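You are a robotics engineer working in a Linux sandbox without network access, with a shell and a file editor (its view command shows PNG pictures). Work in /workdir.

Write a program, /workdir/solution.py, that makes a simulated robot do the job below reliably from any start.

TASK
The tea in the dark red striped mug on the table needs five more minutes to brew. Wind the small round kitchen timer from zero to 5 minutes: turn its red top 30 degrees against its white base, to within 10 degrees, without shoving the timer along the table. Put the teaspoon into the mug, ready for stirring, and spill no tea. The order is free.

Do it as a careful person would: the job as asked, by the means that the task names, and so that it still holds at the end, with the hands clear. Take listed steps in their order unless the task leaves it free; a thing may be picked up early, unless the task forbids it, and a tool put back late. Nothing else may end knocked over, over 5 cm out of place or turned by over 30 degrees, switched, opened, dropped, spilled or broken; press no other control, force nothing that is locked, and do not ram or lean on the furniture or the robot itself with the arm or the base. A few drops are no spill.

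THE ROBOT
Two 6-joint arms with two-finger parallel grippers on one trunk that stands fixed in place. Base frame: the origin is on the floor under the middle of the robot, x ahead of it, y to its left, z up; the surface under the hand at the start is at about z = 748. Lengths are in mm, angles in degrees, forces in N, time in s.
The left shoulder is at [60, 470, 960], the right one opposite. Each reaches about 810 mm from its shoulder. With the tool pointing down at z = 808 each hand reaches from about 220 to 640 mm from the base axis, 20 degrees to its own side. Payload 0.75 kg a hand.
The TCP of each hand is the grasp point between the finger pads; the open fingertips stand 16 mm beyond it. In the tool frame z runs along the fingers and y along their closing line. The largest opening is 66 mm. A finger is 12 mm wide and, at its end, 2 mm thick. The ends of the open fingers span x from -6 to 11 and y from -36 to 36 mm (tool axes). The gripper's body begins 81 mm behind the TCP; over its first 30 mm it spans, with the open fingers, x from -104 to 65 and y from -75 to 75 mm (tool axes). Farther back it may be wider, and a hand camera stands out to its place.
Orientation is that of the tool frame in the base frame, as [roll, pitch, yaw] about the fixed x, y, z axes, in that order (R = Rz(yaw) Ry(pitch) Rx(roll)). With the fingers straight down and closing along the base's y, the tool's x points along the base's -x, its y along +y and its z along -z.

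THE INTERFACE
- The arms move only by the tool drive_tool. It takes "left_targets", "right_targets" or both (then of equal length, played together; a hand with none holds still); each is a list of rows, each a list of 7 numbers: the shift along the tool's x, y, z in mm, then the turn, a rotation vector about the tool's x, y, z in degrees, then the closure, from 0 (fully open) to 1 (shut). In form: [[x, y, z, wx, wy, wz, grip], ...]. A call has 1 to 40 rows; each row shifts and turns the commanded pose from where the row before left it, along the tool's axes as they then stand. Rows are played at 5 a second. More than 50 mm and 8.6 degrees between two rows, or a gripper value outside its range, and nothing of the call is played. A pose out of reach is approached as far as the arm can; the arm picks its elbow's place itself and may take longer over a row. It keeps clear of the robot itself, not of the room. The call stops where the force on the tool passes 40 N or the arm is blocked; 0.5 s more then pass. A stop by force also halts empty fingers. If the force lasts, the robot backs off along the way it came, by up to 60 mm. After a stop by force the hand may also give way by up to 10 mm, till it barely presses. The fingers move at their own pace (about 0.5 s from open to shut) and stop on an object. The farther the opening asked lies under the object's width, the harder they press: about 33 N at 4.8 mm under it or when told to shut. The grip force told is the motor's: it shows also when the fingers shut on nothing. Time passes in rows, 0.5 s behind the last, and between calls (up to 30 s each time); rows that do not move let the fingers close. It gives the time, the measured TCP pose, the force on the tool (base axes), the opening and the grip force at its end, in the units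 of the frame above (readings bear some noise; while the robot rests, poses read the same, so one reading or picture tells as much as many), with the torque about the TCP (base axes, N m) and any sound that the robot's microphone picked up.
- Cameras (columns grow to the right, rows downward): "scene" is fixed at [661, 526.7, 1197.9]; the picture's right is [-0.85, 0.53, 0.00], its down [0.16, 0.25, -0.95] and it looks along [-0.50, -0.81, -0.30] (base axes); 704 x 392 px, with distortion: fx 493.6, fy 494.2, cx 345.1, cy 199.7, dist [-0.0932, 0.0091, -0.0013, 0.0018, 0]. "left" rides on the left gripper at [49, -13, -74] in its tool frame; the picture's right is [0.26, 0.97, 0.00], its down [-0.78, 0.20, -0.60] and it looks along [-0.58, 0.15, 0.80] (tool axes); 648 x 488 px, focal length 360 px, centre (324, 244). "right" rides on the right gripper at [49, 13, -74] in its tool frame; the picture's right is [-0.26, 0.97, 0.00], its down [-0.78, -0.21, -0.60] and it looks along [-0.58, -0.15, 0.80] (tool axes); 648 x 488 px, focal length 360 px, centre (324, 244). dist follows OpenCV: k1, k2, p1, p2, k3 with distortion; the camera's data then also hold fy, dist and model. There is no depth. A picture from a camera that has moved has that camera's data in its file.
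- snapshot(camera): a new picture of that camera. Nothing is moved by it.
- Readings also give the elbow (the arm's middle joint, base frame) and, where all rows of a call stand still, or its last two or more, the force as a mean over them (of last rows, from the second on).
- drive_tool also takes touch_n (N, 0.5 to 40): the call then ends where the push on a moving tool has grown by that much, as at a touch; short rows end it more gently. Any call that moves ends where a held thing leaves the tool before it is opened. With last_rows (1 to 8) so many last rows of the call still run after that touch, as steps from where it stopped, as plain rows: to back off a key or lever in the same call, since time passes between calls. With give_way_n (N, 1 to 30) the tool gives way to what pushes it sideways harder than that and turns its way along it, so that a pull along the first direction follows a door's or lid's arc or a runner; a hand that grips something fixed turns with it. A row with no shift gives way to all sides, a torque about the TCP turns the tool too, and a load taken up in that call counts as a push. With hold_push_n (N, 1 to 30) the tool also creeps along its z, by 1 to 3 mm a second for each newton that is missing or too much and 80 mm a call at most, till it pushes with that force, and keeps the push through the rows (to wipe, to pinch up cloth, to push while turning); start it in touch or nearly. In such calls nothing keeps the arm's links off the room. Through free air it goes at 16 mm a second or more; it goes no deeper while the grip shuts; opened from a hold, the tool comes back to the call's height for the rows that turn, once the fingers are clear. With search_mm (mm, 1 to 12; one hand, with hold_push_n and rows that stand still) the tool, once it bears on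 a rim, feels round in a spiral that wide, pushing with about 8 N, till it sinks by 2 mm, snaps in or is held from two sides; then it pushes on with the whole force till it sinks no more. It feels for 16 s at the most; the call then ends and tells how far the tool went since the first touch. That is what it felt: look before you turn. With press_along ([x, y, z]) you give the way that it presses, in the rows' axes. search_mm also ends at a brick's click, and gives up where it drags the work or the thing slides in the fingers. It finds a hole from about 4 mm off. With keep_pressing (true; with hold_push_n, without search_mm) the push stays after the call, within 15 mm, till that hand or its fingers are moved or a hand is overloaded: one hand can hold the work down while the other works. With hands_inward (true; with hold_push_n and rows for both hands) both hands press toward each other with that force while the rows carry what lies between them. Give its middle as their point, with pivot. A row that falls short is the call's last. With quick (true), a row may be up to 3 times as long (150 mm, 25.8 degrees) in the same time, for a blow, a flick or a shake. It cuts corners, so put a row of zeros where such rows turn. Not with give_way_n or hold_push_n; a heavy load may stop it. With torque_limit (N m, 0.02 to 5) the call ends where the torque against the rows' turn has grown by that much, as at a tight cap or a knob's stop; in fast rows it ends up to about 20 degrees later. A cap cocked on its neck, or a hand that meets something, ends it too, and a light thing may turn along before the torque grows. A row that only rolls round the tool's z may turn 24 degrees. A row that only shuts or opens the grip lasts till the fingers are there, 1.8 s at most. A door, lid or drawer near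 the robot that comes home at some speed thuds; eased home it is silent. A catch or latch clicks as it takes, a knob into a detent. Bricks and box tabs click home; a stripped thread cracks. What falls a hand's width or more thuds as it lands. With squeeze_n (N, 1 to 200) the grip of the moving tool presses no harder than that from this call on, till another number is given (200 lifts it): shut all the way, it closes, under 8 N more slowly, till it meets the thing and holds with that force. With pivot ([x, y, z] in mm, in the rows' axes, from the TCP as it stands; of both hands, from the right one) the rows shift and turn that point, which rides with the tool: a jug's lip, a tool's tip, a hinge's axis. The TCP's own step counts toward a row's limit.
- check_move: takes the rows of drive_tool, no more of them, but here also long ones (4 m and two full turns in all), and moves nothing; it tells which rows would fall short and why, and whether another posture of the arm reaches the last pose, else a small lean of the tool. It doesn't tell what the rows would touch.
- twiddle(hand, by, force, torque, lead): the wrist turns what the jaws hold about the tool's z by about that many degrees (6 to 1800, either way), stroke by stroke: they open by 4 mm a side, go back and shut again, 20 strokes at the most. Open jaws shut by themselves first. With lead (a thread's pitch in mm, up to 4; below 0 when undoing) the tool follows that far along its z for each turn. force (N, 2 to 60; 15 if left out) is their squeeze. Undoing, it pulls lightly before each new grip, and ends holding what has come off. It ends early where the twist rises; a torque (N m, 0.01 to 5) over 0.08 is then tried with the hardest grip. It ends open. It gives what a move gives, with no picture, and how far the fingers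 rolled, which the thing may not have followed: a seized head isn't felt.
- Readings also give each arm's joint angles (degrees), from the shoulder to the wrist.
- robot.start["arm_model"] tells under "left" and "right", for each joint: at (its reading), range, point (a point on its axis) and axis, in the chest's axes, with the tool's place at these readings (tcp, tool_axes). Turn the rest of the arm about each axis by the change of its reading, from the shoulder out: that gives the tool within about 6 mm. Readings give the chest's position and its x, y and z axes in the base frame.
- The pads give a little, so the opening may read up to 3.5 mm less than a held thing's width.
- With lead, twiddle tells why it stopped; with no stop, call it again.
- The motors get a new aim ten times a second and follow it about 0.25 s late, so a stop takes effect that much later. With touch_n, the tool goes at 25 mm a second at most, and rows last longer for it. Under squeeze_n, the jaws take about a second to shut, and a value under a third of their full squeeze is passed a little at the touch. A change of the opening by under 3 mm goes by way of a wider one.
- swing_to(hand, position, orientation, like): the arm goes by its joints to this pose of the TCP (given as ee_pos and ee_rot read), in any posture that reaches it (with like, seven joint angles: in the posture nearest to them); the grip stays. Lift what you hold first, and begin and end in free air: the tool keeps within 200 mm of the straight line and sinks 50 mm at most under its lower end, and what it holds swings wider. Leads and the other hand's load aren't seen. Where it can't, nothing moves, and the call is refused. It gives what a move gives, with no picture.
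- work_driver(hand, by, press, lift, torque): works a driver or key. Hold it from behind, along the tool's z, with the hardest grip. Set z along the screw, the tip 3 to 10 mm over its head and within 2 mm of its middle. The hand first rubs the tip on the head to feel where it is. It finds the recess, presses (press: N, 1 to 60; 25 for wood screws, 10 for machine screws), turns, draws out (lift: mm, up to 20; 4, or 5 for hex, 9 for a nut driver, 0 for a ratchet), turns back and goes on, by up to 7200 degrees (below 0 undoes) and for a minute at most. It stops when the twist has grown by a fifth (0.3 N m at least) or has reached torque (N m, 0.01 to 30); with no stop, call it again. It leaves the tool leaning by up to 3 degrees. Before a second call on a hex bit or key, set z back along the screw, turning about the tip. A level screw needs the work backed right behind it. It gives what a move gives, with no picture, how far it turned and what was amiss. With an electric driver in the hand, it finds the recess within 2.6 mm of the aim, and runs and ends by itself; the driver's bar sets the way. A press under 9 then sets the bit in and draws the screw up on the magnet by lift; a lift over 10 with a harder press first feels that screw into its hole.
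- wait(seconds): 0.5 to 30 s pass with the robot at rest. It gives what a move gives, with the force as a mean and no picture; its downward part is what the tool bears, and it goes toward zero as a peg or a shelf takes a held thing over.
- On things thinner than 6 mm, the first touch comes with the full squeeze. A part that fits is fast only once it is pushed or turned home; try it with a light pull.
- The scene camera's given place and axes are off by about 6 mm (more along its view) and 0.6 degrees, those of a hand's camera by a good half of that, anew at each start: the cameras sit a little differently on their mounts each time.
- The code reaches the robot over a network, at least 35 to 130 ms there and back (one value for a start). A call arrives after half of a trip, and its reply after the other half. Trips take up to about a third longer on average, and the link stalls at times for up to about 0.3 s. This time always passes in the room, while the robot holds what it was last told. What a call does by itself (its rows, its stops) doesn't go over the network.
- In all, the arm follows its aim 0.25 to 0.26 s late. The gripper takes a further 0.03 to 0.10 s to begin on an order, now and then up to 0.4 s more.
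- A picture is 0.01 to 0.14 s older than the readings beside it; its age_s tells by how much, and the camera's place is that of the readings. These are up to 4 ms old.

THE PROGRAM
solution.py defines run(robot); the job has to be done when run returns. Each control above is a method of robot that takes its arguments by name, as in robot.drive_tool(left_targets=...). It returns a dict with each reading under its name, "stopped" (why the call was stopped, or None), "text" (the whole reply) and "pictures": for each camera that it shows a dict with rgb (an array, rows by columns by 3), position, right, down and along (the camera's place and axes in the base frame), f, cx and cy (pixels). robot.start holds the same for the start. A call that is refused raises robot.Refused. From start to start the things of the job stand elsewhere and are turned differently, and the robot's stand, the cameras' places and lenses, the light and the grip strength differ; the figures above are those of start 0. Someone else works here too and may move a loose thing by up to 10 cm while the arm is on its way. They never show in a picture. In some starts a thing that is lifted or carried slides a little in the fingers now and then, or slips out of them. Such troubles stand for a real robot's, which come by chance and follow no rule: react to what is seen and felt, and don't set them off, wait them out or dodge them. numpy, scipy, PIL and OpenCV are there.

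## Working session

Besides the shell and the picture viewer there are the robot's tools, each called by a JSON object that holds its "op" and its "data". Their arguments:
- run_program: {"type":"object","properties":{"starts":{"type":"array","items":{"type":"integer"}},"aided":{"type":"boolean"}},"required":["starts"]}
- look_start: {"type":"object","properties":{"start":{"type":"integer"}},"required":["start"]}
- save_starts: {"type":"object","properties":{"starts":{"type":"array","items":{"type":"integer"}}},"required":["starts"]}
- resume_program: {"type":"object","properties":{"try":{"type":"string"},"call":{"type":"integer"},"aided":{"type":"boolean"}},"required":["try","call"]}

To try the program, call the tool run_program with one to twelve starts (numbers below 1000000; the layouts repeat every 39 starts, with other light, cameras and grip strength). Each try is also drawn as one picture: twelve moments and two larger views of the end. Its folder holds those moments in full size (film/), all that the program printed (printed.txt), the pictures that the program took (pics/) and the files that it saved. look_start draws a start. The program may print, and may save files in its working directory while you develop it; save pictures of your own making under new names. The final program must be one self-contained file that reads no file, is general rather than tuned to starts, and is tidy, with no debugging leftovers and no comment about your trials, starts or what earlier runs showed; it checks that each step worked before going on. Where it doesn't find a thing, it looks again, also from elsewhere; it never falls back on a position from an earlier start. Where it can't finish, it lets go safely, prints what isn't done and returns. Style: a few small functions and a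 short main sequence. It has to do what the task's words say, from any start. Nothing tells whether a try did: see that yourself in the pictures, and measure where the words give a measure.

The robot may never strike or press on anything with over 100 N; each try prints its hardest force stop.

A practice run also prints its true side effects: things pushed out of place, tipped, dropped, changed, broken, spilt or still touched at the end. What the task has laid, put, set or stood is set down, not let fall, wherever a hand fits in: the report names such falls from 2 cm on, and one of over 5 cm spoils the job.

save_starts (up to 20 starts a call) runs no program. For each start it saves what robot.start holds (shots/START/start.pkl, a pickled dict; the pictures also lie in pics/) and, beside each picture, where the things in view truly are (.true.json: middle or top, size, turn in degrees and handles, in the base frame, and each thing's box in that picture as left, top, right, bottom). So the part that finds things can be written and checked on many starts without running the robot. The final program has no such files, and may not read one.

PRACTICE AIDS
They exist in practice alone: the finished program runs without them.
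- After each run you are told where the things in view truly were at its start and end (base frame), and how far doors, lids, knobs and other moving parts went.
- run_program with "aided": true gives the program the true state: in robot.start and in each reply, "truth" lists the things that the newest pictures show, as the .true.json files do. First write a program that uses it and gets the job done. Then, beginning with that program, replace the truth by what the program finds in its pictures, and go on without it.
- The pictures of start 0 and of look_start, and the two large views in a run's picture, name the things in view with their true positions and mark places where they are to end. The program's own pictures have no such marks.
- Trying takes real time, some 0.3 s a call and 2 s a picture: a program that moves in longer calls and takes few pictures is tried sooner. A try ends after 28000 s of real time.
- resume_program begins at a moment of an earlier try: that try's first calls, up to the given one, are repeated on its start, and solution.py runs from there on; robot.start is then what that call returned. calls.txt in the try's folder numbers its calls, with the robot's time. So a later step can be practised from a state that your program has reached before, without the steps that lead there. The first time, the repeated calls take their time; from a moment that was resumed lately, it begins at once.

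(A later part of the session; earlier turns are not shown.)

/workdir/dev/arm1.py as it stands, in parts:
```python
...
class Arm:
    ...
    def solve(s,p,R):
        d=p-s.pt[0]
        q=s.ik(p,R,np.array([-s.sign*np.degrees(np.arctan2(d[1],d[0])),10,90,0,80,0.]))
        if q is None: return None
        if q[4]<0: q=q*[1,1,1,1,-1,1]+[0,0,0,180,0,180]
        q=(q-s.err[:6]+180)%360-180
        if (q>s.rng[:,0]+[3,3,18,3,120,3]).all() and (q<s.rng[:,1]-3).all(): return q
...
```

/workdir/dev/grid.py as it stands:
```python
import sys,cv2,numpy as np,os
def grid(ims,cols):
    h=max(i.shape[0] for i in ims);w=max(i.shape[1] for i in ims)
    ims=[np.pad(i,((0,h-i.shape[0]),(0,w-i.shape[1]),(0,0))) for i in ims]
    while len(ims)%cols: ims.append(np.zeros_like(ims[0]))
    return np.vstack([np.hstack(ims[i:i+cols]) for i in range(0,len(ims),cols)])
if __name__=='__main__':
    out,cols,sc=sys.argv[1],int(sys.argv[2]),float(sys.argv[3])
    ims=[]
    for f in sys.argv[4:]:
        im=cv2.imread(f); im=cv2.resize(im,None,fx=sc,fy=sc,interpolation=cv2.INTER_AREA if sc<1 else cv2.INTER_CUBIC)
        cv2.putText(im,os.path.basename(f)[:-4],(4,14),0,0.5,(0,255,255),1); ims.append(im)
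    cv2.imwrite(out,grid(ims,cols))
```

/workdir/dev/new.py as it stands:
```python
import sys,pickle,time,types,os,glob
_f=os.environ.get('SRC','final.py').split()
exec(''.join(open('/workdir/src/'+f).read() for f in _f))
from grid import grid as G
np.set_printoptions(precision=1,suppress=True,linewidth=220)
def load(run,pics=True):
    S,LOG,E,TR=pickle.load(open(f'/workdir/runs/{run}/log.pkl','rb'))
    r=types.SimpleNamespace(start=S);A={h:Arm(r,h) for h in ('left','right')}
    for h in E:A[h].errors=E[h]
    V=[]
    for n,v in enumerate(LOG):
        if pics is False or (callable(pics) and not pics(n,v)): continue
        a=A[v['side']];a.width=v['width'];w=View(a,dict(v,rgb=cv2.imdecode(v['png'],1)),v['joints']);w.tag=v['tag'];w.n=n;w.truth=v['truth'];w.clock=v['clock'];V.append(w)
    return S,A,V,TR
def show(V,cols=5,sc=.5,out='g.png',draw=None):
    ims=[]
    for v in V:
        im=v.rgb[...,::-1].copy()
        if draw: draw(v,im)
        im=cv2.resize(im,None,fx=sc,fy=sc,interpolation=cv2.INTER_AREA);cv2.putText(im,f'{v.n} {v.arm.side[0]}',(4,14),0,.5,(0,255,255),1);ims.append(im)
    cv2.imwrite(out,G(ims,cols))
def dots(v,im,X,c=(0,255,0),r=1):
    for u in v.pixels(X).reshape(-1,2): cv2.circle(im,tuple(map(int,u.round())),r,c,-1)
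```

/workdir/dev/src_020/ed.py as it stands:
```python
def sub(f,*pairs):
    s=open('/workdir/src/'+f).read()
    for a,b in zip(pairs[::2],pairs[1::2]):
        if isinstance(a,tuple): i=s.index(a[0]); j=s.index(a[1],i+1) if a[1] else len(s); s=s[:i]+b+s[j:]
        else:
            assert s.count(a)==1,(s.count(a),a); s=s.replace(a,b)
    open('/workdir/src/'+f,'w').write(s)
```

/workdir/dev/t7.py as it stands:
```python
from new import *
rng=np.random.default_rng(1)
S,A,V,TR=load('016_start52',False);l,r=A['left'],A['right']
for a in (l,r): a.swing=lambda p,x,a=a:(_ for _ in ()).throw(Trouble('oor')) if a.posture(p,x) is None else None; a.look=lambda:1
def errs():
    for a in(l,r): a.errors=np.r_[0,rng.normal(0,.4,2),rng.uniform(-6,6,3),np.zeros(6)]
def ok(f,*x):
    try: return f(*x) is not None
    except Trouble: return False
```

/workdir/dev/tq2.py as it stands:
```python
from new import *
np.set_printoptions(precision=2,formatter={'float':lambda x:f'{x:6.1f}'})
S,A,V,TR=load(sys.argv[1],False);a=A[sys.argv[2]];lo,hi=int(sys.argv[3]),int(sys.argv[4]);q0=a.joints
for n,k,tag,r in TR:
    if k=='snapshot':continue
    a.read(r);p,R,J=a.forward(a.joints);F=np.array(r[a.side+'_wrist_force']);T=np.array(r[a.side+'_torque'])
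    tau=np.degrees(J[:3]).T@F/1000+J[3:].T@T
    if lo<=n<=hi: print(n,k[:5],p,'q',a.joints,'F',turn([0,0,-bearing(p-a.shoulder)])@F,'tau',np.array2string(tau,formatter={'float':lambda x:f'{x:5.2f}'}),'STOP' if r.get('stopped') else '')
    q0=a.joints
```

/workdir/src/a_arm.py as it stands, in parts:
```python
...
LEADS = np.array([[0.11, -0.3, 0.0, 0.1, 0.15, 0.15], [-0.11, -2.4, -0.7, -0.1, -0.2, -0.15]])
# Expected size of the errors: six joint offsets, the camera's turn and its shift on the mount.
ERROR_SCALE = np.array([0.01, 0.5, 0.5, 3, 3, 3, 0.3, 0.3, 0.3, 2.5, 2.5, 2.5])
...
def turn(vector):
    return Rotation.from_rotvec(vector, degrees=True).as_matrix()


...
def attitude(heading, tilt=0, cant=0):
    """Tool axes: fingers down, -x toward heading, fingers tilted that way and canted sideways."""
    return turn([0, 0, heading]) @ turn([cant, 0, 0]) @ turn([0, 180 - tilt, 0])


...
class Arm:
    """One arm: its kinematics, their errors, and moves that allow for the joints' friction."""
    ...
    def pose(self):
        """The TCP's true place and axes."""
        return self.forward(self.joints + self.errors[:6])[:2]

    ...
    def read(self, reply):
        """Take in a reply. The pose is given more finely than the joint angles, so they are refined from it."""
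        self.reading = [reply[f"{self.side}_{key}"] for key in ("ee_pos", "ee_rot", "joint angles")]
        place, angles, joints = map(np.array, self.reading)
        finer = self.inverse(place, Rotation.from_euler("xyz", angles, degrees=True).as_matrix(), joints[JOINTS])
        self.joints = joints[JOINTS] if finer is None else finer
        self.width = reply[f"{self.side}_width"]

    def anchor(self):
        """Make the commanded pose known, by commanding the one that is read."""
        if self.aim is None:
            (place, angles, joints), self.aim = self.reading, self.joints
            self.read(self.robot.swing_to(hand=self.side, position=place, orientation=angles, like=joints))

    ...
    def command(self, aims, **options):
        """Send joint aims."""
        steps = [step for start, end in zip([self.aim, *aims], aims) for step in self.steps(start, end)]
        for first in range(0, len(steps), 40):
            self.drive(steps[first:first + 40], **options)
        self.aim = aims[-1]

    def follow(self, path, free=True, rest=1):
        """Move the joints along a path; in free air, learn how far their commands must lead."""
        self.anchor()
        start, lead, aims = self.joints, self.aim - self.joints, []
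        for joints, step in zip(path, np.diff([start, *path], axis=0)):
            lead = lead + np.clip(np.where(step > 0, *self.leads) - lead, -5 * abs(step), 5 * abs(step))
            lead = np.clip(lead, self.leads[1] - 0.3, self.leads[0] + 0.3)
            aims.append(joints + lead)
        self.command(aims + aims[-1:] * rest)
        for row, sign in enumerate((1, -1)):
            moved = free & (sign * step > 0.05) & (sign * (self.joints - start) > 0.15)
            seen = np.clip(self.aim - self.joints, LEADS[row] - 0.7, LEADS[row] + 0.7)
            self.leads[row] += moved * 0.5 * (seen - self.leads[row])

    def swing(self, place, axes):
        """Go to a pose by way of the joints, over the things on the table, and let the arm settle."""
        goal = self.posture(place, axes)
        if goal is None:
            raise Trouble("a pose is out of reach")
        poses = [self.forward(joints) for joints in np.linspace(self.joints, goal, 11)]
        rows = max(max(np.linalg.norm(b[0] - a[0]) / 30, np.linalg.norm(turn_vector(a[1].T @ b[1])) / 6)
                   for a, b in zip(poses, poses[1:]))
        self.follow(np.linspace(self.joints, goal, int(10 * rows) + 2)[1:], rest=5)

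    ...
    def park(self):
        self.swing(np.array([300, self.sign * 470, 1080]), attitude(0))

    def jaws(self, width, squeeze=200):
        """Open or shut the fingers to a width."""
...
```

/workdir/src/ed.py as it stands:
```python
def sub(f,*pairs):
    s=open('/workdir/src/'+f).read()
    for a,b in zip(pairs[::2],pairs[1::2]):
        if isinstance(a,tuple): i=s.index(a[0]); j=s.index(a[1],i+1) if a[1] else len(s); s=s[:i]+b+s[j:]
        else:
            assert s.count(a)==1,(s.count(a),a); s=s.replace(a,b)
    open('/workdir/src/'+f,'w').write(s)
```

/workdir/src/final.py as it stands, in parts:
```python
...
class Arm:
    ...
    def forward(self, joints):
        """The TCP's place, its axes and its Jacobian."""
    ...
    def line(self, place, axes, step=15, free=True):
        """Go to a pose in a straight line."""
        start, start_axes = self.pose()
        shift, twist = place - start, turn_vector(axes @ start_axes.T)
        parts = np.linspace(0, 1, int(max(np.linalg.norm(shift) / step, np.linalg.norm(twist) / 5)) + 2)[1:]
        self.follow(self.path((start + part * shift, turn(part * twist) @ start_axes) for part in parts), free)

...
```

```bash
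cd /workdir/dev; cat > tf2.py <<'EOF'
from new import *
D=np.load('tf.npy');D=D[D[:,13]>768]
def plot(x,y,xr,yr,c,title):
    im=np.full((480,480,3),255,np.uint8)
    X=lambda v:int((v-xr[0])/(xr[1]-xr[0])*479);Y=lambda v:int(479-(v-yr[0])/(yr[1]-yr[0])*479)
    for v in np.arange(xr[0],xr[1],xr[2]): cv2.line(im,(X(v),0),(X(v),479),(220,220,220));cv2.putText(im,f'{v:g}',(X(v),475),0,.35,(0,0,0))
    for v in np.arange(yr[0],yr[1],yr[2]): cv2.line(im,(0,Y(v)),(479,Y(v)),(220,220,220));cv2.putText(im,f'{v:g}',(0,Y(v)),0,.35,(0,0,0))
    for a,b,k in zip(x,y,c): cv2.circle(im,(X(a),Y(b)),1,k,-1)
    cv2.putText(im,title,(30,14),0,.5,(0,0,0));return im
def col(d):
    if abs(d[5])<.3 or abs(d[6])<.3: return (170,170,170)
    return {(1,1):(0,160,0),(0,0):(255,0,0),(1,0):(0,0,255),(0,1):(200,0,200)}[int(d[5]>0),int(d[6]>0)]
C=[col(d) for d in D]
cv2.imwrite('g.png',np.hstack([plot(D[:,4],D[:,10],(0,130,10),(-45,45,10),C,'Fr vs elbow'),plot(D[:,8],D[:,9],(-6,6,1),(-4,4,1),C,'t3 vs t2'),plot(D[:,10],D[:,12],(-45,45,10),(-20,20,5),C,'Fz vs Fr')]))
S,A,V,TR=load('022_start20',False);a=A['right']
print(a.points,a.tcp,a.at,a.limits)
for q3 in range(10,100,10):
    q=np.array([0,50,q3,0,130-q3,0.]);p,R,J=a.forward(q)
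    Jm=np.vstack([np.degrees(J[:3])/1000,J[3:]])
    print(q3,p,[np.linalg.solve(Jm.T,[0,s2,s3,0,0,0])[[0,2,4]] for s2,s3 in((1,0),(0,1))])
EOF
python3 tf2.py
```

```text
[[  60.1 -470.   912.2]
 [  60.1 -470.   960.2]
 [ 111.  -382.7 1248.9]
 [ 211.5 -210.6 1264.9]
 [ 261.8 -124.5 1272.9]
 [ 261.3 -125.5 1168.1]] [ 260.9 -126.3 1073.1] [59.7  8.1 77.3 -0.  95.2 59.5] [[-175.  175.]
 [-104.   70.]
 [   2.  178.]
 [-175.  175.]
 [-105.  126.]
 [-175.  175.]]
10 [ 588.1 -470.  1057.6] [array([-132.1,  -76.3,  -26.4]), array([268.4, 151.1,  53.6])]
20 [ 610.2 -470.  1010.2] [array([20.1,  7.3,  4. ]), array([-39.3, -17.9,  -7.9])]
30 [ 623.7 -470.   959.7] [array([10. ,  1.8,  2. ]), array([-19.1,  -6.8,  -3.8])]
40 [ 628.3 -470.   907.6] [array([ 6.8, -0. ,  1.4]), array([-12.9,  -3.3,  -2.6])]
50 [ 623.7 -470.   855.5] [array([ 5.1, -0.9,  1. ]), array([-9.8, -1.7, -2. ])]
60 [ 610.2 -470.   805. ] [array([ 4.1, -1.5,  0.8]), array([-8. , -0.6, -1.6])]
70 [ 588.1 -470.   757.6] [array([ 3.3, -1.9,  0.7]), array([-6.7,  0. , -1.3])]
80 [ 558.1 -470.   714.8] [array([ 2.7, -2.3,  0.5]), array([-5.8,  0.5, -1.2])]
90 [ 521.1 -470.   677.8] [array([ 2.1, -2.6,  0.4]), array([-5.1,  0.9, -1. ])]
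```

View /workdir/dev/g.png

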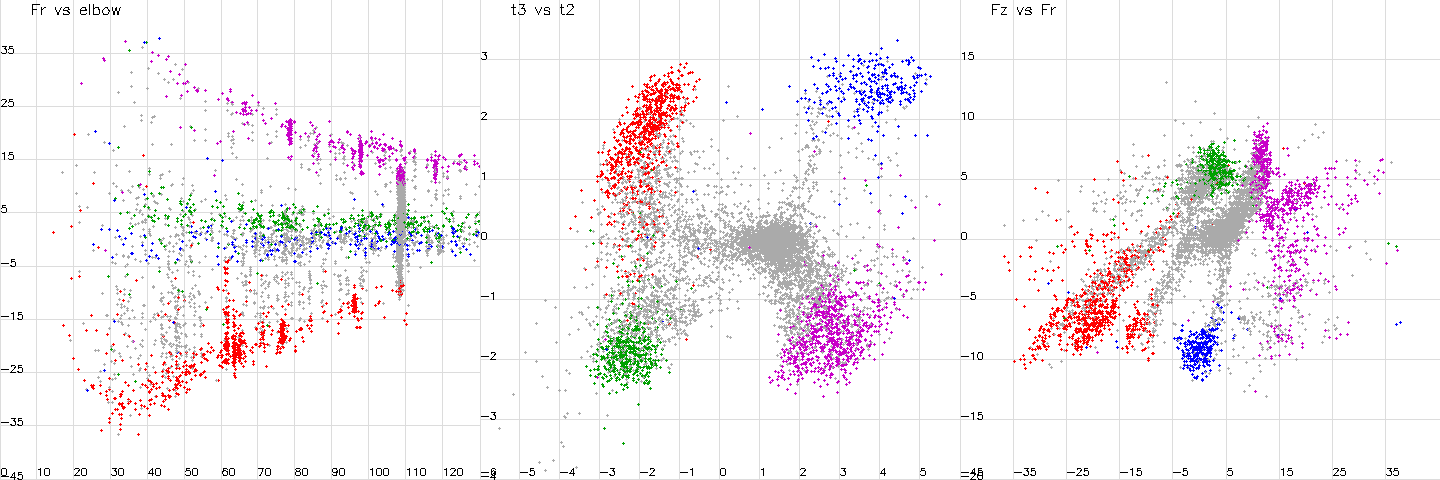

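```bash
cd /workdir/src; cat a_arm.py > ../solution.py; cat >> ../solution.py <<'EOF'

def run(robot):
    arm = Arm(robot, "right"); left = Arm(robot, "left")
    left.park(); arm.park()
    def Q(q2, q3, q1=20, q6=0): return np.array([q1, q2, q3, 0, 178 - q2 - q3, q6], float)
    def go(q, n, rest=1):
        arm.follow(np.linspace(arm.joints, q, n + 1)[1:], free=False, rest=rest)
    def sure(q, n):
        for k in range(6):
            try: return go(q, n)
            except Trouble: print('(s)', end='')
    def relax():
        arm.anchor(); arm.command([arm.joints + arm.leads.mean(0)])
    sure(Q(50, 33), 25)
    for q2, q3 in ((53, 31), (55, 24), (48, 40), (40, 33)):
        for sign in (1, -1):
            out = ''
            for n, roll in ((3, 0), (8, 0), (24, 0), (24, 1), (24, -1)):
                a, b = Q(q2, q3), Q(q2 - 4, q3 + 8, 20 - 12 * roll, -100 * roll)
                if sign < 0: a, b = b, a
                sure(a + [0, 2, 4, 0, -6, 0], 12); sure(a, 3)
                try:
                    go(b, n); r = robot.wait(seconds=.5); out += ' %3.0f' % np.linalg.norm(r['right_wrist_force'])
                except Trouble as t: out += ' S%-2s' % str(t).split()[3]
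            print(q2, q3, sign, out)
EOF
```

```text
(no output)
```

{"op": "run_program", "data": {"starts": [20,27,41], "aided": true}}

```text
start 20: the program ran to its end; ended at 423 s after 183 calls; force stops 18, the hardest at 40 N; side effects: none; picture: runs/023_start20/film.png
truly, at the start (base frame, mm): dial middle [501.0, 173.0, 796.0], turned to 0.0 degrees (shut 0.0, open 355.0); teaspoon middle [512.0, -65.0, 752.0], turned 107.0 degrees; red mug middle [648.0, -210.0, 796.0], turned -82.0 degrees; lid middle [415.0, 430.0, 941.0], turned -90.0 degrees; kitchen timer middle [501.0, 173.0, 765.0], turned 136.0 degrees; orange juice bottle middle [415.0, 430.0, 847.0], turned -90.0 degrees
truly, at the end (base frame, mm): dial middle [501.0, 173.0, 796.0], turned to 0.0 degrees (shut 0.0, open 355.0); teaspoon middle [512.0, -65.0, 752.0], turned 107.0 degrees; red mug middle [648.0, -210.0, 796.0], turned -82.0 degrees; lid middle [415.0, 430.0, 941.0], turned -90.0 degrees; orange juice bottle middle [415.0, 430.0, 847.0], turned -90.0 degrees; satsuma middle [822.0, -290.0, 783.0], turned -8.0 degrees; kitchen scale tare button middle [794.0, -125.0, 767.0], slid to -0.0 (shut 0.0, open 2.0); fruit bowl middle [870.0, -290.0, 772.0], turned 90.0 degrees; apple middle [888.0, -328.0, 788.0], turned 86.0 degrees; apple middle [894.0, -252.0, 788.0], turned 33.0 degrees
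truly, parts that move: dial turns from 0 (shut) to 355 (open) degrees: 0 at the start, 0 to 0 on the way, 0 at the end; kitchen scale tare button slides from 0 (shut) to 2 (open) mm: -0 at the start, -0 to -0 on the way, -0 at the end
53 31 1   37 S4  S11 S10 S9 
53 31 -1   31  29  33  34  12
55 24 1  S4  S9  S15 S24 S21
(s)(s)(s)(s)(s)(s)(s)(s)(s)55 24 -1   31  30  28  10  12
48 40 1   26  34  33  34  11
48 40 -1   32  29  32  25  33
40 33 1   35  35  34  12  32
40 33 -1    8  32  29  23  32

start 27: the program ran to its end; ended at 510 s after 299 calls; force stops 90, the hardest at 40 N; side effects: none; picture: runs/023_start27/film.png
truly, at the start (base frame, mm): dial middle [558.0, 199.0, 796.0], turned to 0.0 degrees (shut 0.0, open 355.0); teaspoon middle [470.0, -176.0, 752.0], turned -103.0 degrees; red mug middle [552.0, -86.0, 796.0], turned -91.0 degrees; lid middle [362.0, 430.0, 941.0], turned -90.0 degrees; orange juice bottle middle [362.0, 430.0, 847.0], turned -90.0 degrees; kitchen timer middle [558.0, 199.0, 765.0], turned -93.0 degrees
truly, at the end (base frame, mm): dial middle [558.0, 199.0, 796.0], turned to 0.0 degrees (shut 0.0, open 355.0); teaspoon middle [470.0, -176.0, 752.0], turned -103.0 degrees; red mug middle [552.0, -86.0, 796.0], turned -91.0 degrees; lid middle [362.0, 430.0, 941.0], turned -90.0 degrees; orange juice bottle middle [362.0, 430.0, 847.0], turned -90.0 degrees; satsuma middle [822.0, -290.0, 783.0], turned -8.0 degrees; kitchen scale tare button middle [794.0, -125.0, 767.0], slid to -0.0 (shut 0.0, open 2.0); fruit bowl middle [870.0, -290.0, 772.0], turned 90.0 degrees; apple middle [888.0, -328.0, 788.0], turned 86.0 degrees; apple middle [894.0, -252.0, 788.0], turned 33.0 degrees
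truly, parts that move: dial turns from 0 (shut) to 355 (open) degrees: 0 at the start, 0 to 0 on the way, 0 at the end; kitchen scale tare button slides from 0 (shut) to 2 (open) mm: -0 at the start, -0 to -0 on the way, -0 at the end
53 31 1  S4  S4  S4  S5  S4 
(s)(s)(s)(s)(s)(s)(s)(s)(s)(s)(s)(s)(s)(s)(s)(s)(s)(s)(s)(s)(s)(s)(s)(s)(s)(s)(s)(s)(s)53 31 -1   34   7  34  36 S2 
55 24 1  S4  S4  S6  S16 S9 
(s)(s)(s)(s)(s)(s)(s)(s)(s)(s)(s)(s)(s)(s)(s)(s)(s)(s)(s)(s)(s)(s)(s)(s)(s)(s)(s)(s)(s)(s)(s)55 24 -1   23  11  33  24 S2 
(s)(s)(s)48 40 1   16  35  34  35 S7 
48 40 -1   27  34  33  30  15
40 33 1   37 S5  S3  S7  S8 
(s)(s)(s)(s)(s)(s)(s)(s)40 33 -1   35  35  34  35  12

start 41: the program ran to its end; ended at 422 s after 171 calls; force stops 7, the hardest at 40 N; side effects: none; picture: runs/023_start41/film.png
truly, at the start (base frame, mm): dial middle [456.0, -23.0, 796.0], turned to 0.0 degrees (shut 0.0, open 355.0); teaspoon middle [352.0, -337.0, 752.0], turned 75.0 degrees; red mug middle [493.0, -196.0, 796.0], turned -85.0 degrees; kitchen timer middle [456.0, -23.0, 765.0], turned 138.0 degrees; lid middle [300.0, 284.0, 941.0], turned -90.0 degrees; orange juice bottle middle [300.0, 284.0, 847.0], turned -90.0 degrees; satsuma middle [672.0, -340.0, 783.0], turned -8.0 degrees; bread bin lid middle [635.0, 200.0, 864.0], turned to -0.0 degrees (shut 0.0, open 78.0); kitchen scale tare button middle [644.0, -175.0, 767.0], slid to -0.0 (shut 0.0, open 2.0)
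truly, at the end (base frame, mm): dial middle [456.0, -23.0, 796.0], turned to 0.0 degrees (shut 0.0, open 355.0); teaspoon middle [352.0, -337.0, 752.0], turned 75.0 degrees; red mug middle [493.0, -196.0, 796.0], turned -85.0 degrees; lid middle [300.0, 284.0, 941.0], turned -90.0 degrees; satsuma middle [672.0, -340.0, 783.0], turned -8.0 degrees; kitchen scale tare button middle [644.0, -175.0, 767.0], slid to -0.0 (shut 0.0, open 2.0); apple middle [744.0, -302.0, 788.0], turned 33.0 degrees; apple middle [738.0, -378.0, 788.0], turned 86.0 degrees; orange juice bottle middle [300.0, 284.0, 847.0], turned -90.0 degrees; fruit bowl middle [720.0, -340.0, 772.0], turned 90.0 degrees; kitchen scale middle [730.0, -120.0, 757.0], turned -90.0 degrees; kitchen timer middle [456.0, -23.0, 765.0], turned 138.0 degrees
truly, parts that move: dial turns from 0 (shut) to 355 (open) degrees: 0 at the start, 0 to 0 on the way, 0 at the end; bread bin lid turns from 0 (shut) to 78 (open) degrees: -0 at the start, -0 to -0 on the way, -0 at the end; kitchen scale tare button slides from 0 (shut) to 2 (open) mm: -0 at the start, -0 to -0 on the way, -0 at the end
53 31 1   36 S4  S9   10 S8 
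53 31 -1   33  34  33  34  16
55 24 1   35  36  37  34  30
(s)(s)(s)55 24 -1    7  29  31  30  16
48 40 1   32  32  32  18  32
48 40 -1   32  32  28  32  32
40 33 1   34  35  34  25  22
40 33 -1   32  33  21  33  32
```

```bash
cd /workdir/src; grep -n -B3 wait ../runs/021_start27/calls.txt | sed -n 6,16p; cat > /tmp/e.py <<'EOF'
import sys; sys.path.insert(0,'/workdir/src')
from ed import sub
sub('a_arm.py',
'''# Expected size of the errors''','''STRETCHED = 52.0  # elbow angle under which the joints' friction alone can read as an overload
# Expected size of the errors''',
('''    def follow(self, path, free=True, rest=1):''','''        start, lead, aims ='''),
'''    def track(self, path, free, rest):
        """Command a path of joint angles; in free air, learn how far the commands must lead."""
''',
'''    def swing(self, place, axes):
''','''    def shoulder_first(self, path):
        """Let a stretched arm lift its shoulder before it bends its elbow, so that their friction does not add up."""
        bent = next((joints for joints in path if joints[2] > STRETCHED), path[-1])
        lift = self.joints[1] - bent[1]
        if lift < 0.5 or self.joints[2] > min(STRETCHED, bent[2]):
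            return path
        lifted = self.joints - [0, lift, np.clip(self.joints[2] - 18, 0, lift / 2), 0, 0, 0]
        path = path.copy()
        path[:, 1] = np.minimum(path[:, 1], bent[1])
        return [lifted - [0, 0.4, 0, 0, 0, 0], lifted, *path]

    def follow(self, path, free=True, rest=1):
        """Move along a path of joint angles. A stretched arm that rises, or is high up, goes on after a force stop."""
        for tries_left in range(5, -1, -1):
            self.anchor()
            try:
                return self.track(self.shoulder_first(path), free, rest)
            except Trouble as trouble:
                height, goal = self.forward(self.joints)[0][2], self.forward(path[-1])[0][2]
                unhindered = goal > height - 3 or self.pose()[0][2] > self.table + 130
                if not (tries_left and unhindered and "force" in str(trouble) and self.joints[2] < STRETCHED):
                    raise
                path = path[np.linalg.norm(path - self.joints, axis=1).argmin():]

    def swing(self, place, axes):
''',
'''        self.swing(np.array([300, self.sign * 470, 1080]), attitude(0))
''','''        self.swing(np.array([300, self.sign * 470, 1080]), attitude(0))
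        self.aim = None
''')
EOF
python3 /tmp/e.py; cat a_arm.py > ../solution.py; cat > x_strain.py <<'EOF'

_drive = Arm.drive
def drive(self, steps, **k):
    try: _drive(self, steps, **k)
    except Trouble as t: print('<S%s/%d q3=%.0f>' % (str(t).split()[3], len(steps), self.joints[2]), end=''); raise
Arm.drive = drive
def run(robot):
    arm = Arm(robot, "right"); left = Arm(robot, "left")
    left.park(); arm.park()
    def Q(q2, q3, q1=20, q6=0): return np.array([q1, q2, q3, 0, 178 - q2 - q3, q6], float)
    def go(q, n, rest=1):
        try: arm.follow(np.linspace(arm.joints, q, n + 1)[1:], free=False, rest=rest)
        except Trouble: print('FAIL', end='')
    go(Q(50, 33), 25)
    for q2, q3 in ((53, 31), (55, 24), (40, 33)):
        for sign in (1, -1):
            print('\n', q2, q3, sign, end=': ')
            for n, roll in ((3, 0), (24, 1), (24, -1)):
                a, b = Q(q2, q3), Q(q2 - 4, q3 + 8, 20 - 12 * roll, -100 * roll)
                if sign < 0: a, b = b, a
                go(a + [0, 2, 4, 0, -6, 0], 12); print('a', end=''); go(a, 3); print('b', end='')
                go(b, n); print('c ', end='')
        for k in range(3):
            print('\n lift', end=' ')
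            go(Q(q2, q3), 8); print('a', end=''); go(Q(q2 - 1.5, q3), 4); print('b', end=''); go(Q(q2 - 8, q3 - 3 * k), 8); print('c', end='')
            arm.park(); print('p', end='')
EOF
cat x_strain.py >> ../solution.py
```

```text
44-44 101.9 s snapshot
45-45 106.5 s drive_tool
46-46 107.9 s drive_tool
47:47 109.0 s wait
48-48 109.8 s swing_to
49-49 111.6 s drive_tool
50:50 112.7 s wait
--
91-91 184.2 s drive_tool
92-92 185.2 s drive_tool
93-93 187.4 s drive_tool
```

{"op": "run_program", "data": {"starts": [20,27], "aided": true}}

```text
start 20: the program crashed; ended at 214 s after 71 calls; force stops 0; side effects: none; picture: runs/024_start20/film.png
truly, at the start (base frame, mm): dial middle [501.0, 173.0, 796.0], turned to 0.0 degrees (shut 0.0, open 355.0); teaspoon middle [512.0, -65.0, 752.0], turned 107.0 degrees; red mug middle [648.0, -210.0, 796.0], turned -82.0 degrees; lid middle [415.0, 430.0, 941.0], turned -90.0 degrees; kitchen timer middle [501.0, 173.0, 765.0], turned 136.0 degrees; orange juice bottle middle [415.0, 430.0, 847.0], turned -90.0 degrees
truly, at the end (base frame, mm): dial middle [501.0, 173.0, 796.0], turned to 0.0 degrees (shut 0.0, open 355.0); teaspoon middle [512.0, -65.0, 752.0], turned 107.0 degrees; red mug middle [648.0, -210.0, 796.0], turned -82.0 degrees; lid middle [415.0, 430.0, 941.0], turned -90.0 degrees; orange juice bottle middle [415.0, 430.0, 847.0], turned -90.0 degrees
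truly, parts that move: dial turns from 0 (shut) to 355 (open) degrees: 0 at the start, 0 to 0 on the way, 0 at the end; kitchen scale tare button slides from 0 (shut) to 2 (open) mm: -0 at the start, -0 to -0 on the way, -0 at the end

 53 31 1: abc abc abc 
 53 31 -1: abc abc abc 
 lift abcp
 lift abcp
 lift abcp
 55 24 1: abc abc abc 
 55 24 -1: abc abc abc 
 lift abcp
 lift abcp
 lift abc<Sof/29 q3=8>Traceback (most recent call last):
  File "<frozen runpy>", line 203, in _run_module_as_main
  File "<frozen runpy>", line 88, in _run_code
  File "solution.py", line 289, in run
    arm.park(); print('p', end='')
    ~~~~~~~~^^
  File "solution.py", line 238, in park
    self.swing(np.array([300, self.sign * 470, 1080]), attitude(0))
    ~~~~~~~~~~^^^^^^^^^^^^^^^^^^^^^^^^^^^^^^^^^^^^^^^^^^^^^^^^^^^^^
  File "solution.py", line 212, in swing
    self.follow(np.linspace(self.joints, goal, int(10 * rows) + 2)[1:], rest=5)
    ~~~~~~~~~~~^^^^^^^^^^^^^^^^^^^^^^^^^^^^^^^^^^^^^^^^^^^^^^^^^^^^^^^^^^^^^^^^
  File "solution.py", line 196, in follow
    return self.track(self.shoulder_first(path), free, rest)
           ~~~~~~~~~~^^^^^^^^^^^^^^^^^^^^^^^^^^^^^^^^^^^^^^^
  File "solution.py", line 174, in track
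    self.command(aims + aims[-1:] * rest)
    ~~~~~~~~~~~~^^^^^^^^^^^^^^^^^^^^^^^^^
  File "solution.py", line 164, in command
    self.drive(steps[first:first + 40], **options)
    ~~~~~~~~~~^^^^^^^^^^^^^^^^^^^^^^^^^^^^^^^^^^^^
  File "solution.py", line 267, in drive
    try: _drive(self, steps, **k)
         ~~~~~~^^^^^^^^^^^^^^^^^^
  File "solution.py", line 150, in drive
    raise Trouble(cut_short)
<run_path>.Trouble: right hand out of reach, approached as far as the arm can

start 27: the program crashed; ended at 244 s after 97 calls; force stops 14, the hardest at 40 N; side effects: none; picture: runs/024_start27/film.png
truly, at the start (base frame, mm): dial middle [558.0, 199.0, 796.0], turned to 0.0 degrees (shut 0.0, open 355.0); teaspoon middle [470.0, -176.0, 752.0], turned -103.0 degrees; red mug middle [552.0, -86.0, 796.0], turned -91.0 degrees; lid middle [362.0, 430.0, 941.0], turned -90.0 degrees; orange juice bottle middle [362.0, 430.0, 847.0], turned -90.0 degrees; kitchen timer middle [558.0, 199.0, 765.0], turned -93.0 degrees
truly, at the end (base frame, mm): dial middle [558.0, 199.0, 796.0], turned to 0.0 degrees (shut 0.0, open 355.0); teaspoon middle [470.0, -176.0, 752.0], turned -103.0 degrees; red mug middle [552.0, -86.0, 796.0], turned -91.0 degrees; lid middle [362.0, 430.0, 941.0], turned -90.0 degrees; orange juice bottle middle [362.0, 430.0, 847.0], turned -90.0 degrees
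truly, parts that move: dial turns from 0 (shut) to 355 (open) degrees: 0 at the start, 0 to 0 on the way, 0 at the end; kitchen scale tare button slides from 0 (shut) to 2 (open) mm: -0 at the start, -0 to -0 on the way, -0 at the end

 53 31 1: ab<S3/7 q3=28><S7/7 q3=39>c abc a<S4/4 q3=32>bc 
 53 31 -1: abc abc abc 
 lift ab<S9/9 q3=33>cp
 lift abcp
 lift abcp
 55 24 1: ab<S7/7 q3=32>c abc ab<S9/27 q3=31><S9/23 q3=31><S11/19 q3=31><S4/14 q3=31>c 
 55 24 -1: abc <S15/15 q3=35>abc <S12/16 q3=30><S8/10 q3=31><S7/8 q3=34>abc 
 lift abcp
 lift abcp
 lift abc<Sof/28 q3=12>Traceback (most recent call last):
  File "<frozen runpy>", line 203, in _run_module_as_main
  File "<frozen runpy>", line 88, in _run_code
  File "solution.py", line 289, in run
    arm.park(); print('p', end='')
    ~~~~~~~~^^
  File "solution.py", line 238, in park
    self.swing(np.array([300, self.sign * 470, 1080]), attitude(0))
    ~~~~~~~~~~^^^^^^^^^^^^^^^^^^^^^^^^^^^^^^^^^^^^^^^^^^^^^^^^^^^^^
  File "solution.py", line 212, in swing
    self.follow(np.linspace(self.joints, goal, int(10 * rows) + 2)[1:], rest=5)
    ~~~~~~~~~~~^^^^^^^^^^^^^^^^^^^^^^^^^^^^^^^^^^^^^^^^^^^^^^^^^^^^^^^^^^^^^^^^
  File "solution.py", line 196, in follow
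    return self.track(self.shoulder_first(path), free, rest)
           ~~~~~~~~~~^^^^^^^^^^^^^^^^^^^^^^^^^^^^^^^^^^^^^^^
  File "solution.py", line 174, in track
    self.command(aims + aims[-1:] * rest)
    ~~~~~~~~~~~~^^^^^^^^^^^^^^^^^^^^^^^^^
  File "solution.py", line 164, in command
    self.drive(steps[first:first + 40], **options)
    ~~~~~~~~~~^^^^^^^^^^^^^^^^^^^^^^^^^^^^^^^^^^^^
  File "solution.py", line 267, in drive
    try: _drive(self, steps, **k)
         ~~~~~~^^^^^^^^^^^^^^^^^^
  File "solution.py", line 150, in drive
    raise Trouble(cut_short)
<run_path>.Trouble: right hand out of reach, approached as far as the arm can
```

```bash
cd /workdir/src; cat > /tmp/e.py <<'EOF'
import sys; sys.path.insert(0,'/workdir/src')
from ed import sub
sub('a_arm.py','np.clip(self.joints[2] - 18, 0, lift / 2)','min(self.joints[2] - 25, lift / 2)')
EOF
python3 /tmp/e.py; cat > x_strain.py <<'EOF'

_drive = Arm.drive
np.set_printoptions(precision=1, suppress=True)
def show(self, tag):
    r = self.robot.wait(seconds=.5); self.read(r)
    F = turn([0, 0, -self.joints[0]]) @ r['right_wrist_force']
    print(tag, 'q', self.joints[1:3], 'lead', None if self.aim is None else (self.aim - self.joints)[1:3], 'F', F[[0, 2]])
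def drive(self, steps, **k):
    try: _drive(self, steps, **k)
    except Trouble as t: print('<S%s/%d q3=%.0f>' % (str(t).split()[3], len(steps), self.joints[2]), end=''); raise
Arm.drive = drive
def run(robot):
    arm = Arm(robot, "right"); left = Arm(robot, "left")
    left.park(); arm.park()
    def Q(q2, q3, q1=20, q6=0): return np.array([q1, q2, q3, 0, 178 - q2 - q3, q6], float)
    def go(q, n, rest=1):
        try: arm.follow(np.linspace(arm.joints, q, n + 1)[1:], free=False, rest=rest)
        except Trouble: print('FAIL', end='')
        show(arm, q[1:3])
    def raw(d2, d3, n):
        arm.anchor()
        try: arm.command(list(np.linspace(arm.aim, arm.aim + [0, d2, d3, 0, 0, 0], n + 1)[1:]))
        except Trouble: print('FAIL', end='')
        show(arm, ('raw', d2, d3, n))
    go(Q(50, 33), 25)
    go(Q(55, 35), 12); go(Q(53, 31), 3)
    for n in (1, 3, 10):
        raw(-4, -2, n); raw(2, 0, 1); raw(0, 8, n); raw(0, 0, 2); go(Q(55, 35), 12); go(Q(53, 31), 3)
    go(Q(57, 28), 12); go(Q(55, 24), 3); go(Q(51, 32, 32, 100), 24)
    arm.aim = None; go(Q(55, 31), 5)
    for k in range(4): raw(0, 0, 1)
    for k in range(3): raw(0, 0, 10)
EOF
cat a_arm.py x_strain.py > ../solution.py
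```

```text
(no output)
```

{"op": "run_program", "data": {"starts": [27], "aided": true}}

```text
start 27: the program ran to its end; ended at 121 s after 77 calls; force stops 6, the hardest at 40 N; side effects: none; picture: runs/025_start27/film.png
truly, at the start (base frame, mm): dial middle [558.0, 199.0, 796.0], turned to 0.0 degrees (shut 0.0, open 355.0); teaspoon middle [470.0, -176.0, 752.0], turned -103.0 degrees; red mug middle [552.0, -86.0, 796.0], turned -91.0 degrees; lid middle [362.0, 430.0, 941.0], turned -90.0 degrees; orange juice bottle middle [362.0, 430.0, 847.0], turned -90.0 degrees; kitchen timer middle [558.0, 199.0, 765.0], turned -93.0 degrees
truly, at the end (base frame, mm): dial middle [558.0, 199.0, 796.0], turned to 0.0 degrees (shut 0.0, open 355.0); teaspoon middle [470.0, -176.0, 752.0], turned -103.0 degrees; red mug middle [552.0, -86.0, 796.0], turned -91.0 degrees; lid middle [362.0, 430.0, 941.0], turned -90.0 degrees; satsuma middle [822.0, -290.0, 783.0], turned -8.0 degrees; orange juice bottle middle [362.0, 430.0, 847.0], turned -90.0 degrees; kitchen scale tare button middle [794.0, -125.0, 767.0], slid to -0.0 (shut 0.0, open 2.0); fruit bowl middle [870.0, -290.0, 772.0], turned 90.0 degrees; apple middle [888.0, -328.0, 788.0], turned 86.0 degrees; apple middle [894.0, -252.0, 788.0], turned 33.0 degrees; kitchen scale middle [880.0, -70.0, 757.0], turned -90.0 degrees
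truly, parts that move: dial turns from 0 (shut) to 355 (open) degrees: 0 at the start, 0 to 0 on the way, 0 at the end; kitchen scale tare button slides from 0 (shut) to 2 (open) mm: -0 at the start, -0 to -0 on the way, -0 at the end
[50. 33.] q [50.1 33.3] lead [-0.4 -1. ] F [-14.   -0.9]
[55. 35.] q [55.1 34.9] lead [-0.4  0.1] F [-3.8  4.1]
[53. 31.] q [54.3 30.5] lead [-3.4 -0.2] F [-1.9 -9.2]
<S2/2 q3=31>FAIL('raw', -4, -2, 1) q [52.  30.2] lead None F [-25.7  -7.4]
('raw', 2, 0, 1) q [54.5 30.7] lead [-0.6 -0.5] F [-35.4  -5.1]
('raw', 0, 8, 1) q [55.5 37.8] lead [-1.5  0.4] F [14.6  2.5]
('raw', 0, 0, 2) q [55.5 37.9] lead [-1.5  0.3] F [11.4  1.5]
[55. 35.] q [55.1 35.2] lead [-2.1 -0.9] F [-15.9  -6.1]
[53. 31.] q [54.1 29.6] lead [-3.2  0.7] F [-8.7 -8.4]
<S3/3 q3=30>FAIL('raw', -4, -2, 3) q [51.8 29.8] lead None F [-10.    1.2]
('raw', 2, 0, 1) q [54.1 30.3] lead [-0.3 -0.5] F [-18.   -0.3]
('raw', 0, 8, 3) q [55.3 37.4] lead [-1.4  0.4] F [15.9  2.8]
('raw', 0, 0, 2) q [55.3 37.5] lead [-1.5  0.3] F [12.1  2.6]
[55. 35.] q [54.9 35.1] lead [-2.  -0.8] F [30.  2.]
[53. 31.] q [53.7 31.6] lead [-2.7 -1.3] F [ 0.1 -7.7]
<S10/10 q3=29>FAIL('raw', -4, -2, 10) q [50.1 31.3] lead None F [-3.  -1.6]
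('raw', 2, 0, 1) q [52.8 32.6] lead [-0.7 -1.3] F [19.7  5.4]
('raw', 0, 8, 10) q [53.5 39.6] lead [-1.4 -0.2] F [20.9  2. ]
('raw', 0, 0, 2) q [53.6 39.5] lead [-1.5 -0.2] F [18.3  2.1]
[55. 35.] q [55.6 34.3] lead [-0.9  0. ] F [-31.4  -2.9]
[53. 31.] q [54.7 29.7] lead [-3.7  0.6] F [ 5.8 -6.2]
[57. 28.] q [57.7 27. ] lead [-1.   0.3] F [-33.3  -4.9]
[55. 24.] q [55.9 20.2] lead [-2.9  3.1] F [-19.9  -6. ]
<S19/27 q3=27><S8/14 q3=28>[51. 32.] q [53.5 32.1] lead [-2.8 -0. ] F [-2.9 -6.1]
[55. 31.] q [55.8 30.6] lead [-1.1 -0.3] F [14.8  4.3]
('raw', 0, 0, 1) q [55.6 31. ] lead [-0.9 -0.7] F [13.3  4.7]
('raw', 0, 0, 1) q [55.7 30.9] lead [-1.  -0.6] F [9.8 3.6]
('raw', 0, 0, 1) q [55.7 31. ] lead [-1.  -0.7] F [8.9 3.7]
('raw', 0, 0, 1) q [55.6 31.1] lead [-0.9 -0.8] F [6.2 2.4]
('raw', 0, 0, 10) q [55.6 31.2] lead [-0.9 -0.9] F [4.1 1. ]
('raw', 0, 0, 10) q [55.8 30.9] lead [-1.1 -0.6] F [2.7 0.6]
('raw', 0, 0, 10) q [55.8 31. ] lead [-1.1 -0.7] F [2.  0.2]
```

```bash
cd /workdir/src; python3 - <<'EOF'
s=open('x_strain.py').read()
s=s[:s.index('    go(Q(50, 33), 25)')]+'''    def sw(q):
        p, R, _ = arm.forward(q)
        r = robot.swing_to(hand='right', position=p.tolist(), orientation=Rotation.from_matrix(R).as_euler('xyz', degrees=True).tolist(), like=np.insert(q, 2, 0).tolist())
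        arm.read(r); arm.aim = q; print('sw', r['clock'], (r['stopped'] or '')[:60], end=' '); show(arm, q[1:3])
    print(robot.start['right_joint angles'])
    sw(Q(50, 33))
    for k in range(3):
        sw(Q(53, 31)); sw(Q(46, 39)); sw(Q(53, 31)); sw(Q(48, 33, 35, 100)); sw(Q(53, 31)); sw(Q(42, 29))
'''
open('x_strain2.py','w').write(s)
EOF
cat a_arm.py x_strain2.py > ../solution.py
```

```text
(no output)
```

{"op": "run_program", "data": {"starts": [27], "aided": true}}

```text
start 27: the program ran to its end; ended at 58 s after 42 calls; force stops 6, the hardest at 40 N; side effects: none; picture: runs/026_start27/film.png
truly, at the start (base frame, mm): dial middle [558.0, 199.0, 796.0], turned to 0.0 degrees (shut 0.0, open 355.0); teaspoon middle [470.0, -176.0, 752.0], turned -103.0 degrees; red mug middle [552.0, -86.0, 796.0], turned -91.0 degrees; lid middle [362.0, 430.0, 941.0], turned -90.0 degrees; orange juice bottle middle [362.0, 430.0, 847.0], turned -90.0 degrees; kitchen timer middle [558.0, 199.0, 765.0], turned -93.0 degrees
truly, at the end (base frame, mm): dial middle [558.0, 199.0, 796.0], turned to 0.0 degrees (shut 0.0, open 355.0); teaspoon middle [470.0, -176.0, 752.0], turned -103.0 degrees; red mug middle [552.0, -86.0, 796.0], turned -91.0 degrees; lid middle [362.0, 430.0, 941.0], turned -90.0 degrees; orange juice bottle middle [362.0, 430.0, 847.0], turned -90.0 degrees; satsuma middle [822.0, -290.0, 783.0], turned -8.0 degrees; kitchen scale tare button middle [794.0, -125.0, 767.0], slid to -0.0 (shut 0.0, open 2.0); fruit bowl middle [870.0, -290.0, 772.0], turned 90.0 degrees; apple middle [888.0, -328.0, 788.0], turned 86.0 degrees; apple middle [894.0, -252.0, 788.0], turned 33.0 degrees
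truly, parts that move: dial turns from 0 (shut) to 355 (open) degrees: 0 at the start, 0 to 0 on the way, 0 at the end; kitchen scale tare button slides from 0 (shut) to 2 (open) mm: -0 at the start, -0 to -0 on the way, -0 at the end
[49.8, 4.5, 0.0, 81.2, 0.0, 94.9, 49.8]
sw 12.1  [50. 33.] q [50.8 33.1] lead [-0.8 -0.1] F [-35.3  -7.8]
sw 14.1  [53. 31.] q [53.8 31.1] lead [-0.8 -0.1] F [-25.5  -2.5]
sw 16.5 stopped (right hand): the force on the tool passed its limit [46. 39.] q [51.1 35.9] lead [-5.1  3.1] F [-34.7  -6. ]
sw 18.6  [53. 31.] q [53.3 31.9] lead [-0.3 -0.9] F [-34.1  -4.9]
sw 21.8 stopped (right hand): the force on the tool passed its limit [48. 33.] q [51.  32.8] lead [-3.   0.2] F [-33.   -6.7]
sw 24.8  [53. 31.] q [54.1 30.5] lead [-1.1  0.5] F [6.5 5.2]
sw 27.0  [42. 29.] q [45.2 29.1] lead [-3.2 -0.1] F [10.6 -3.2]
sw 29.3  [53. 31.] q [53.3 31. ] lead [-0.3  0. ] F [7.4 6.8]
sw 31.5 stopped (right hand): the force on the tool passed its limit [46. 39.] q [51.1 36.1] lead [-5.1  2.9] F [-35.3  -6.1]
sw 33.5  [53. 31.] q [53.3 31.9] lead [-0.3 -0.9] F [-34.8  -5.7]
sw 36.3 stopped (right hand): the force on the tool passed its limit [48. 33.] q [52.6 32.4] lead [-4.6  0.6] F [-34.4  -6.3]
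sw 38.9  [53. 31.] q [53.5 31.6] lead [-0.5 -0.6] F [-6.2  2. ]
sw 41.1  [42. 29.] q [44.4 30.3] lead [-2.4 -1.3] F [-4.8 -9.9]
sw 43.3  [53. 31.] q [53.1 31.7] lead [-0.1 -0.7] F [-1.1  4.2]
sw 45.7 stopped (right hand): the force on the tool passed its limit [46. 39.] q [50.7 36.6] lead [-4.7  2.4] F [-34.5  -6.1]
sw 47.7  [53. 31.] q [53.8 31. ] lead [-0.8 -0. ] F [-35.3  -6.8]
sw 51.2 stopped (right hand): the force on the tool passed its limit [48. 33.] q [50.7 33.3] lead [-2.7 -0.3] F [-21.8  -4.7]
sw 54.3  [53. 31.] q [53.6 31.3] lead [-0.6 -0.3] F [-25.1  -3. ]
sw 56.5  [42. 29.] q [45.2 29.2] lead [-3.2 -0.2] F [ 5.5 -5.6]
```

```bash
cd /workdir/src; cat faults.py; cat ../dev/t9.py; grep -h "at the start (base" -r ../runs/*/printed.txt | head -2; python3 - <<'EOF'
import json,glob,numpy as np
for s in range(20):
    T={}
    for f in glob.glob(f'/workdir/shots/{s}/**/*.true.json',recursive=True):
        j=json.load(open(f)); j=j if isinstance(j,list) else j.get('things',j)
        for t in j: T[t['name']]=t
    g=lambda n:np.array(T[n].get('centre') or T[n].get('middle'))[:2] if n in T else np.array([np.nan]*2)
    d=g('dial'); print(s,d,round(np.linalg.norm(d-[60,470*np.sign(d[1])])), np.linalg.norm(g('teaspoon')-[60,-470]).round(), np.linalg.norm(g('red mug')-[60,-470]).round())
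EOF
```

```text
_F={}
_FAULTS={(487,-168):dict(pinch=(NECK,0,24,0)),(486,-92):dict(pinch=(NECK,0,36,0)),(433,-174):dict(pinch=(GRIP_AT,0,-4,-8)),(497,-180):dict(pinch=(GRIP_AT,12,8,8)),
 (263,-186):dict(pinch=(GRIP_AT,-12,-16,-8)),(388,-147):dict(pinch=(GRIP_AT,0,8,8)),(390,-104):dict(pinch=(NECK,0,30,12)),(386,-249):dict(pinch=(GRIP_AT,0,-16,0))}
_run2=run
def run(robot):
    c=[t['centre'][:2] for t in robot.start['truth'] if t['name']=='teaspoon'][0]
    for k,v in _FAULTS.items():
        if np.linalg.norm(np.subtract(k,c))<3: _F.update(v)
    print('forced',_F); _run2(robot)
_pp,_sm,_pl,_ss,_tt=plan_pinch,sight_mug,plan_lean,stand_spoon,turn_top
def plan_pinch(*a): return _F.pop('pinch',None) or _pp(*a)
def sight_mug(*a):
    v,f=_sm(*a)
    return v,lambda: f() and not _F.pop('moved',0)
def plan_lean(*a):
    global LEAN
    LEAN=_F.get('lean',27.); return _pl(*a)
def stand_spoon(arm,mug,tip,slant):
    if _F.pop('stand',0):
        for h in(90,30): arm.line(*over_mug(mug,tip,slant,h),step=8,free=False)
        raise Trouble('forced')
    return _ss(arm,mug,tip,slant)
def turn_top(arm,timer,angle):
    if _F.pop('turn',0):
        def boom(*a,**k): del arm.jaws; raise Trouble('forced')
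        arm.jaws=boom; angle=14
    return _tt(arm,timer,angle)
from t7 import *
from multiprocessing import Pool
LAY=np.array([[319,13,487,-168,428,-288],[314,33,497,-180,490,-355],[456,-23,352,-337,493,-196],[556,70,329,-145,534,-261],[420,114,433,-174,587,-173],[394,98,388,-147,519,-191],[387,82,558,-82,551,-313],[359,156,337,-102,545,-197],[513,-20,327,-288,499,-327],[400,0,263,-186,507,-347],[300,172,374,-131,540,-27],[399,-43,286,-218,504,-157],[496,118,557,-163,538,-363],[497,-41,326,-171,433,-323],[326,9,386,-249,539,-130],[382,122,394,-174,529,-86],[444,26,390,-104,490,-290],[338,130,378,-229,523,-5],[528,223,486,-92,545,16],[356,46,359,-304,581,-212]],float)
def one(k):
    rng=np.random.default_rng(k);r.errors=np.r_[0,rng.normal(0,.4,2),rng.uniform(-5,5,3),np.zeros(6)]
    t,s0,m=(LAY[k%20]+rng.normal(0,15,6)).reshape(3,2);m=np.r_[m,750,rng.uniform(0,360)];m[:3]-=18*toward(m[3]);t=np.r_[t,750,0];P=obstacles(m,t);mv=rng.random()<.35
    for _ in range(999):
        s=np.r_[s0+(mv*rng.uniform(50,100)+_/10)*toward(rng.uniform(0,360))[:2],750,rng.uniform(0,360)];s[:3]+=43*toward(s[3])
        pts=s[:3]+np.outer(np.linspace(-111,24,12),toward(s[3]))
        if (apart(pts[:,None],P)-P[:,2]).min()>22 and pts[:,0].min()>215 and pts[:,1].min()>-440:break
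    try:sl=plan_pinch(r,s,P)
    except Trouble: return mv,'nopinch',s,m
    p,ax=over_handle(s,sl,0);tip=(s[:3]+24*toward(s[3])+6*UP-p)@ax*[1,0,1];g=clearance(p,ax,P)
    if sl[0]==NECK: return mv,f'neck {sl} {g:.0f}',s,m
    try:le=plan_lean(r,m,tip,P)
    except Trouble: return mv,'nolean',s,m
    q=over_mug(m,tip,le,11)
    return mv,(*sl,round(g),*le,round(clearance(*q,P[:1])),round(clearance(*q,P[1:]))),s,m
with Pool(2) as p:R=p.map(one,range(300))
for mv,x,s,m in R:
    if isinstance(x,str) or x[4]<6 or min(x[7:])<4: print(int(mv),x,s[[0,1,3]].astype(int),m[[0,1,3]].astype(int))
X=np.array([x for _,x,_,_ in R if not isinstance(x,str)]);print([dict(zip(*map(np.ndarray.tolist,np.unique(X[:,i],return_counts=True)))) for i in(1,2,3,6,7)])
0 [319.  13.] 525 523.0 411.0
1 [314.  33.] 505 524.0 445.0
2 [456. -23.] 597 321.0 512.0
3 [556.  70.] 637 422.0 518.0
4 [420. 114.] 506 476.0 605.0
5 [394.  98.] 500 460.0 537.0
6 [387.  82.] 507 631.0 515.0
7 [359. 156.] 434 461.0 557.0
8 [513. -20.] 639 323.0 462.0
9 [285. -36.] 489 349.0 464.0
10 [300. 172.] 383 462.0 653.0
11 [399. -43.] 545 338.0 543.0
12 [496. 118.] 560 584.0 490.0
13 [497. -41.] 612 400.0 401.0
14 [326.   9.] 532 394.0 587.0
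15 [382. 122.] 474 446.0 606.0
16 [444.  26.] 587 493.0 466.0
17 [338. 130.] 439 399.0 656.0
18 [528. 223.] 529 570.0 687.0
19 [356.  46.] 517 342.0 581.0
```

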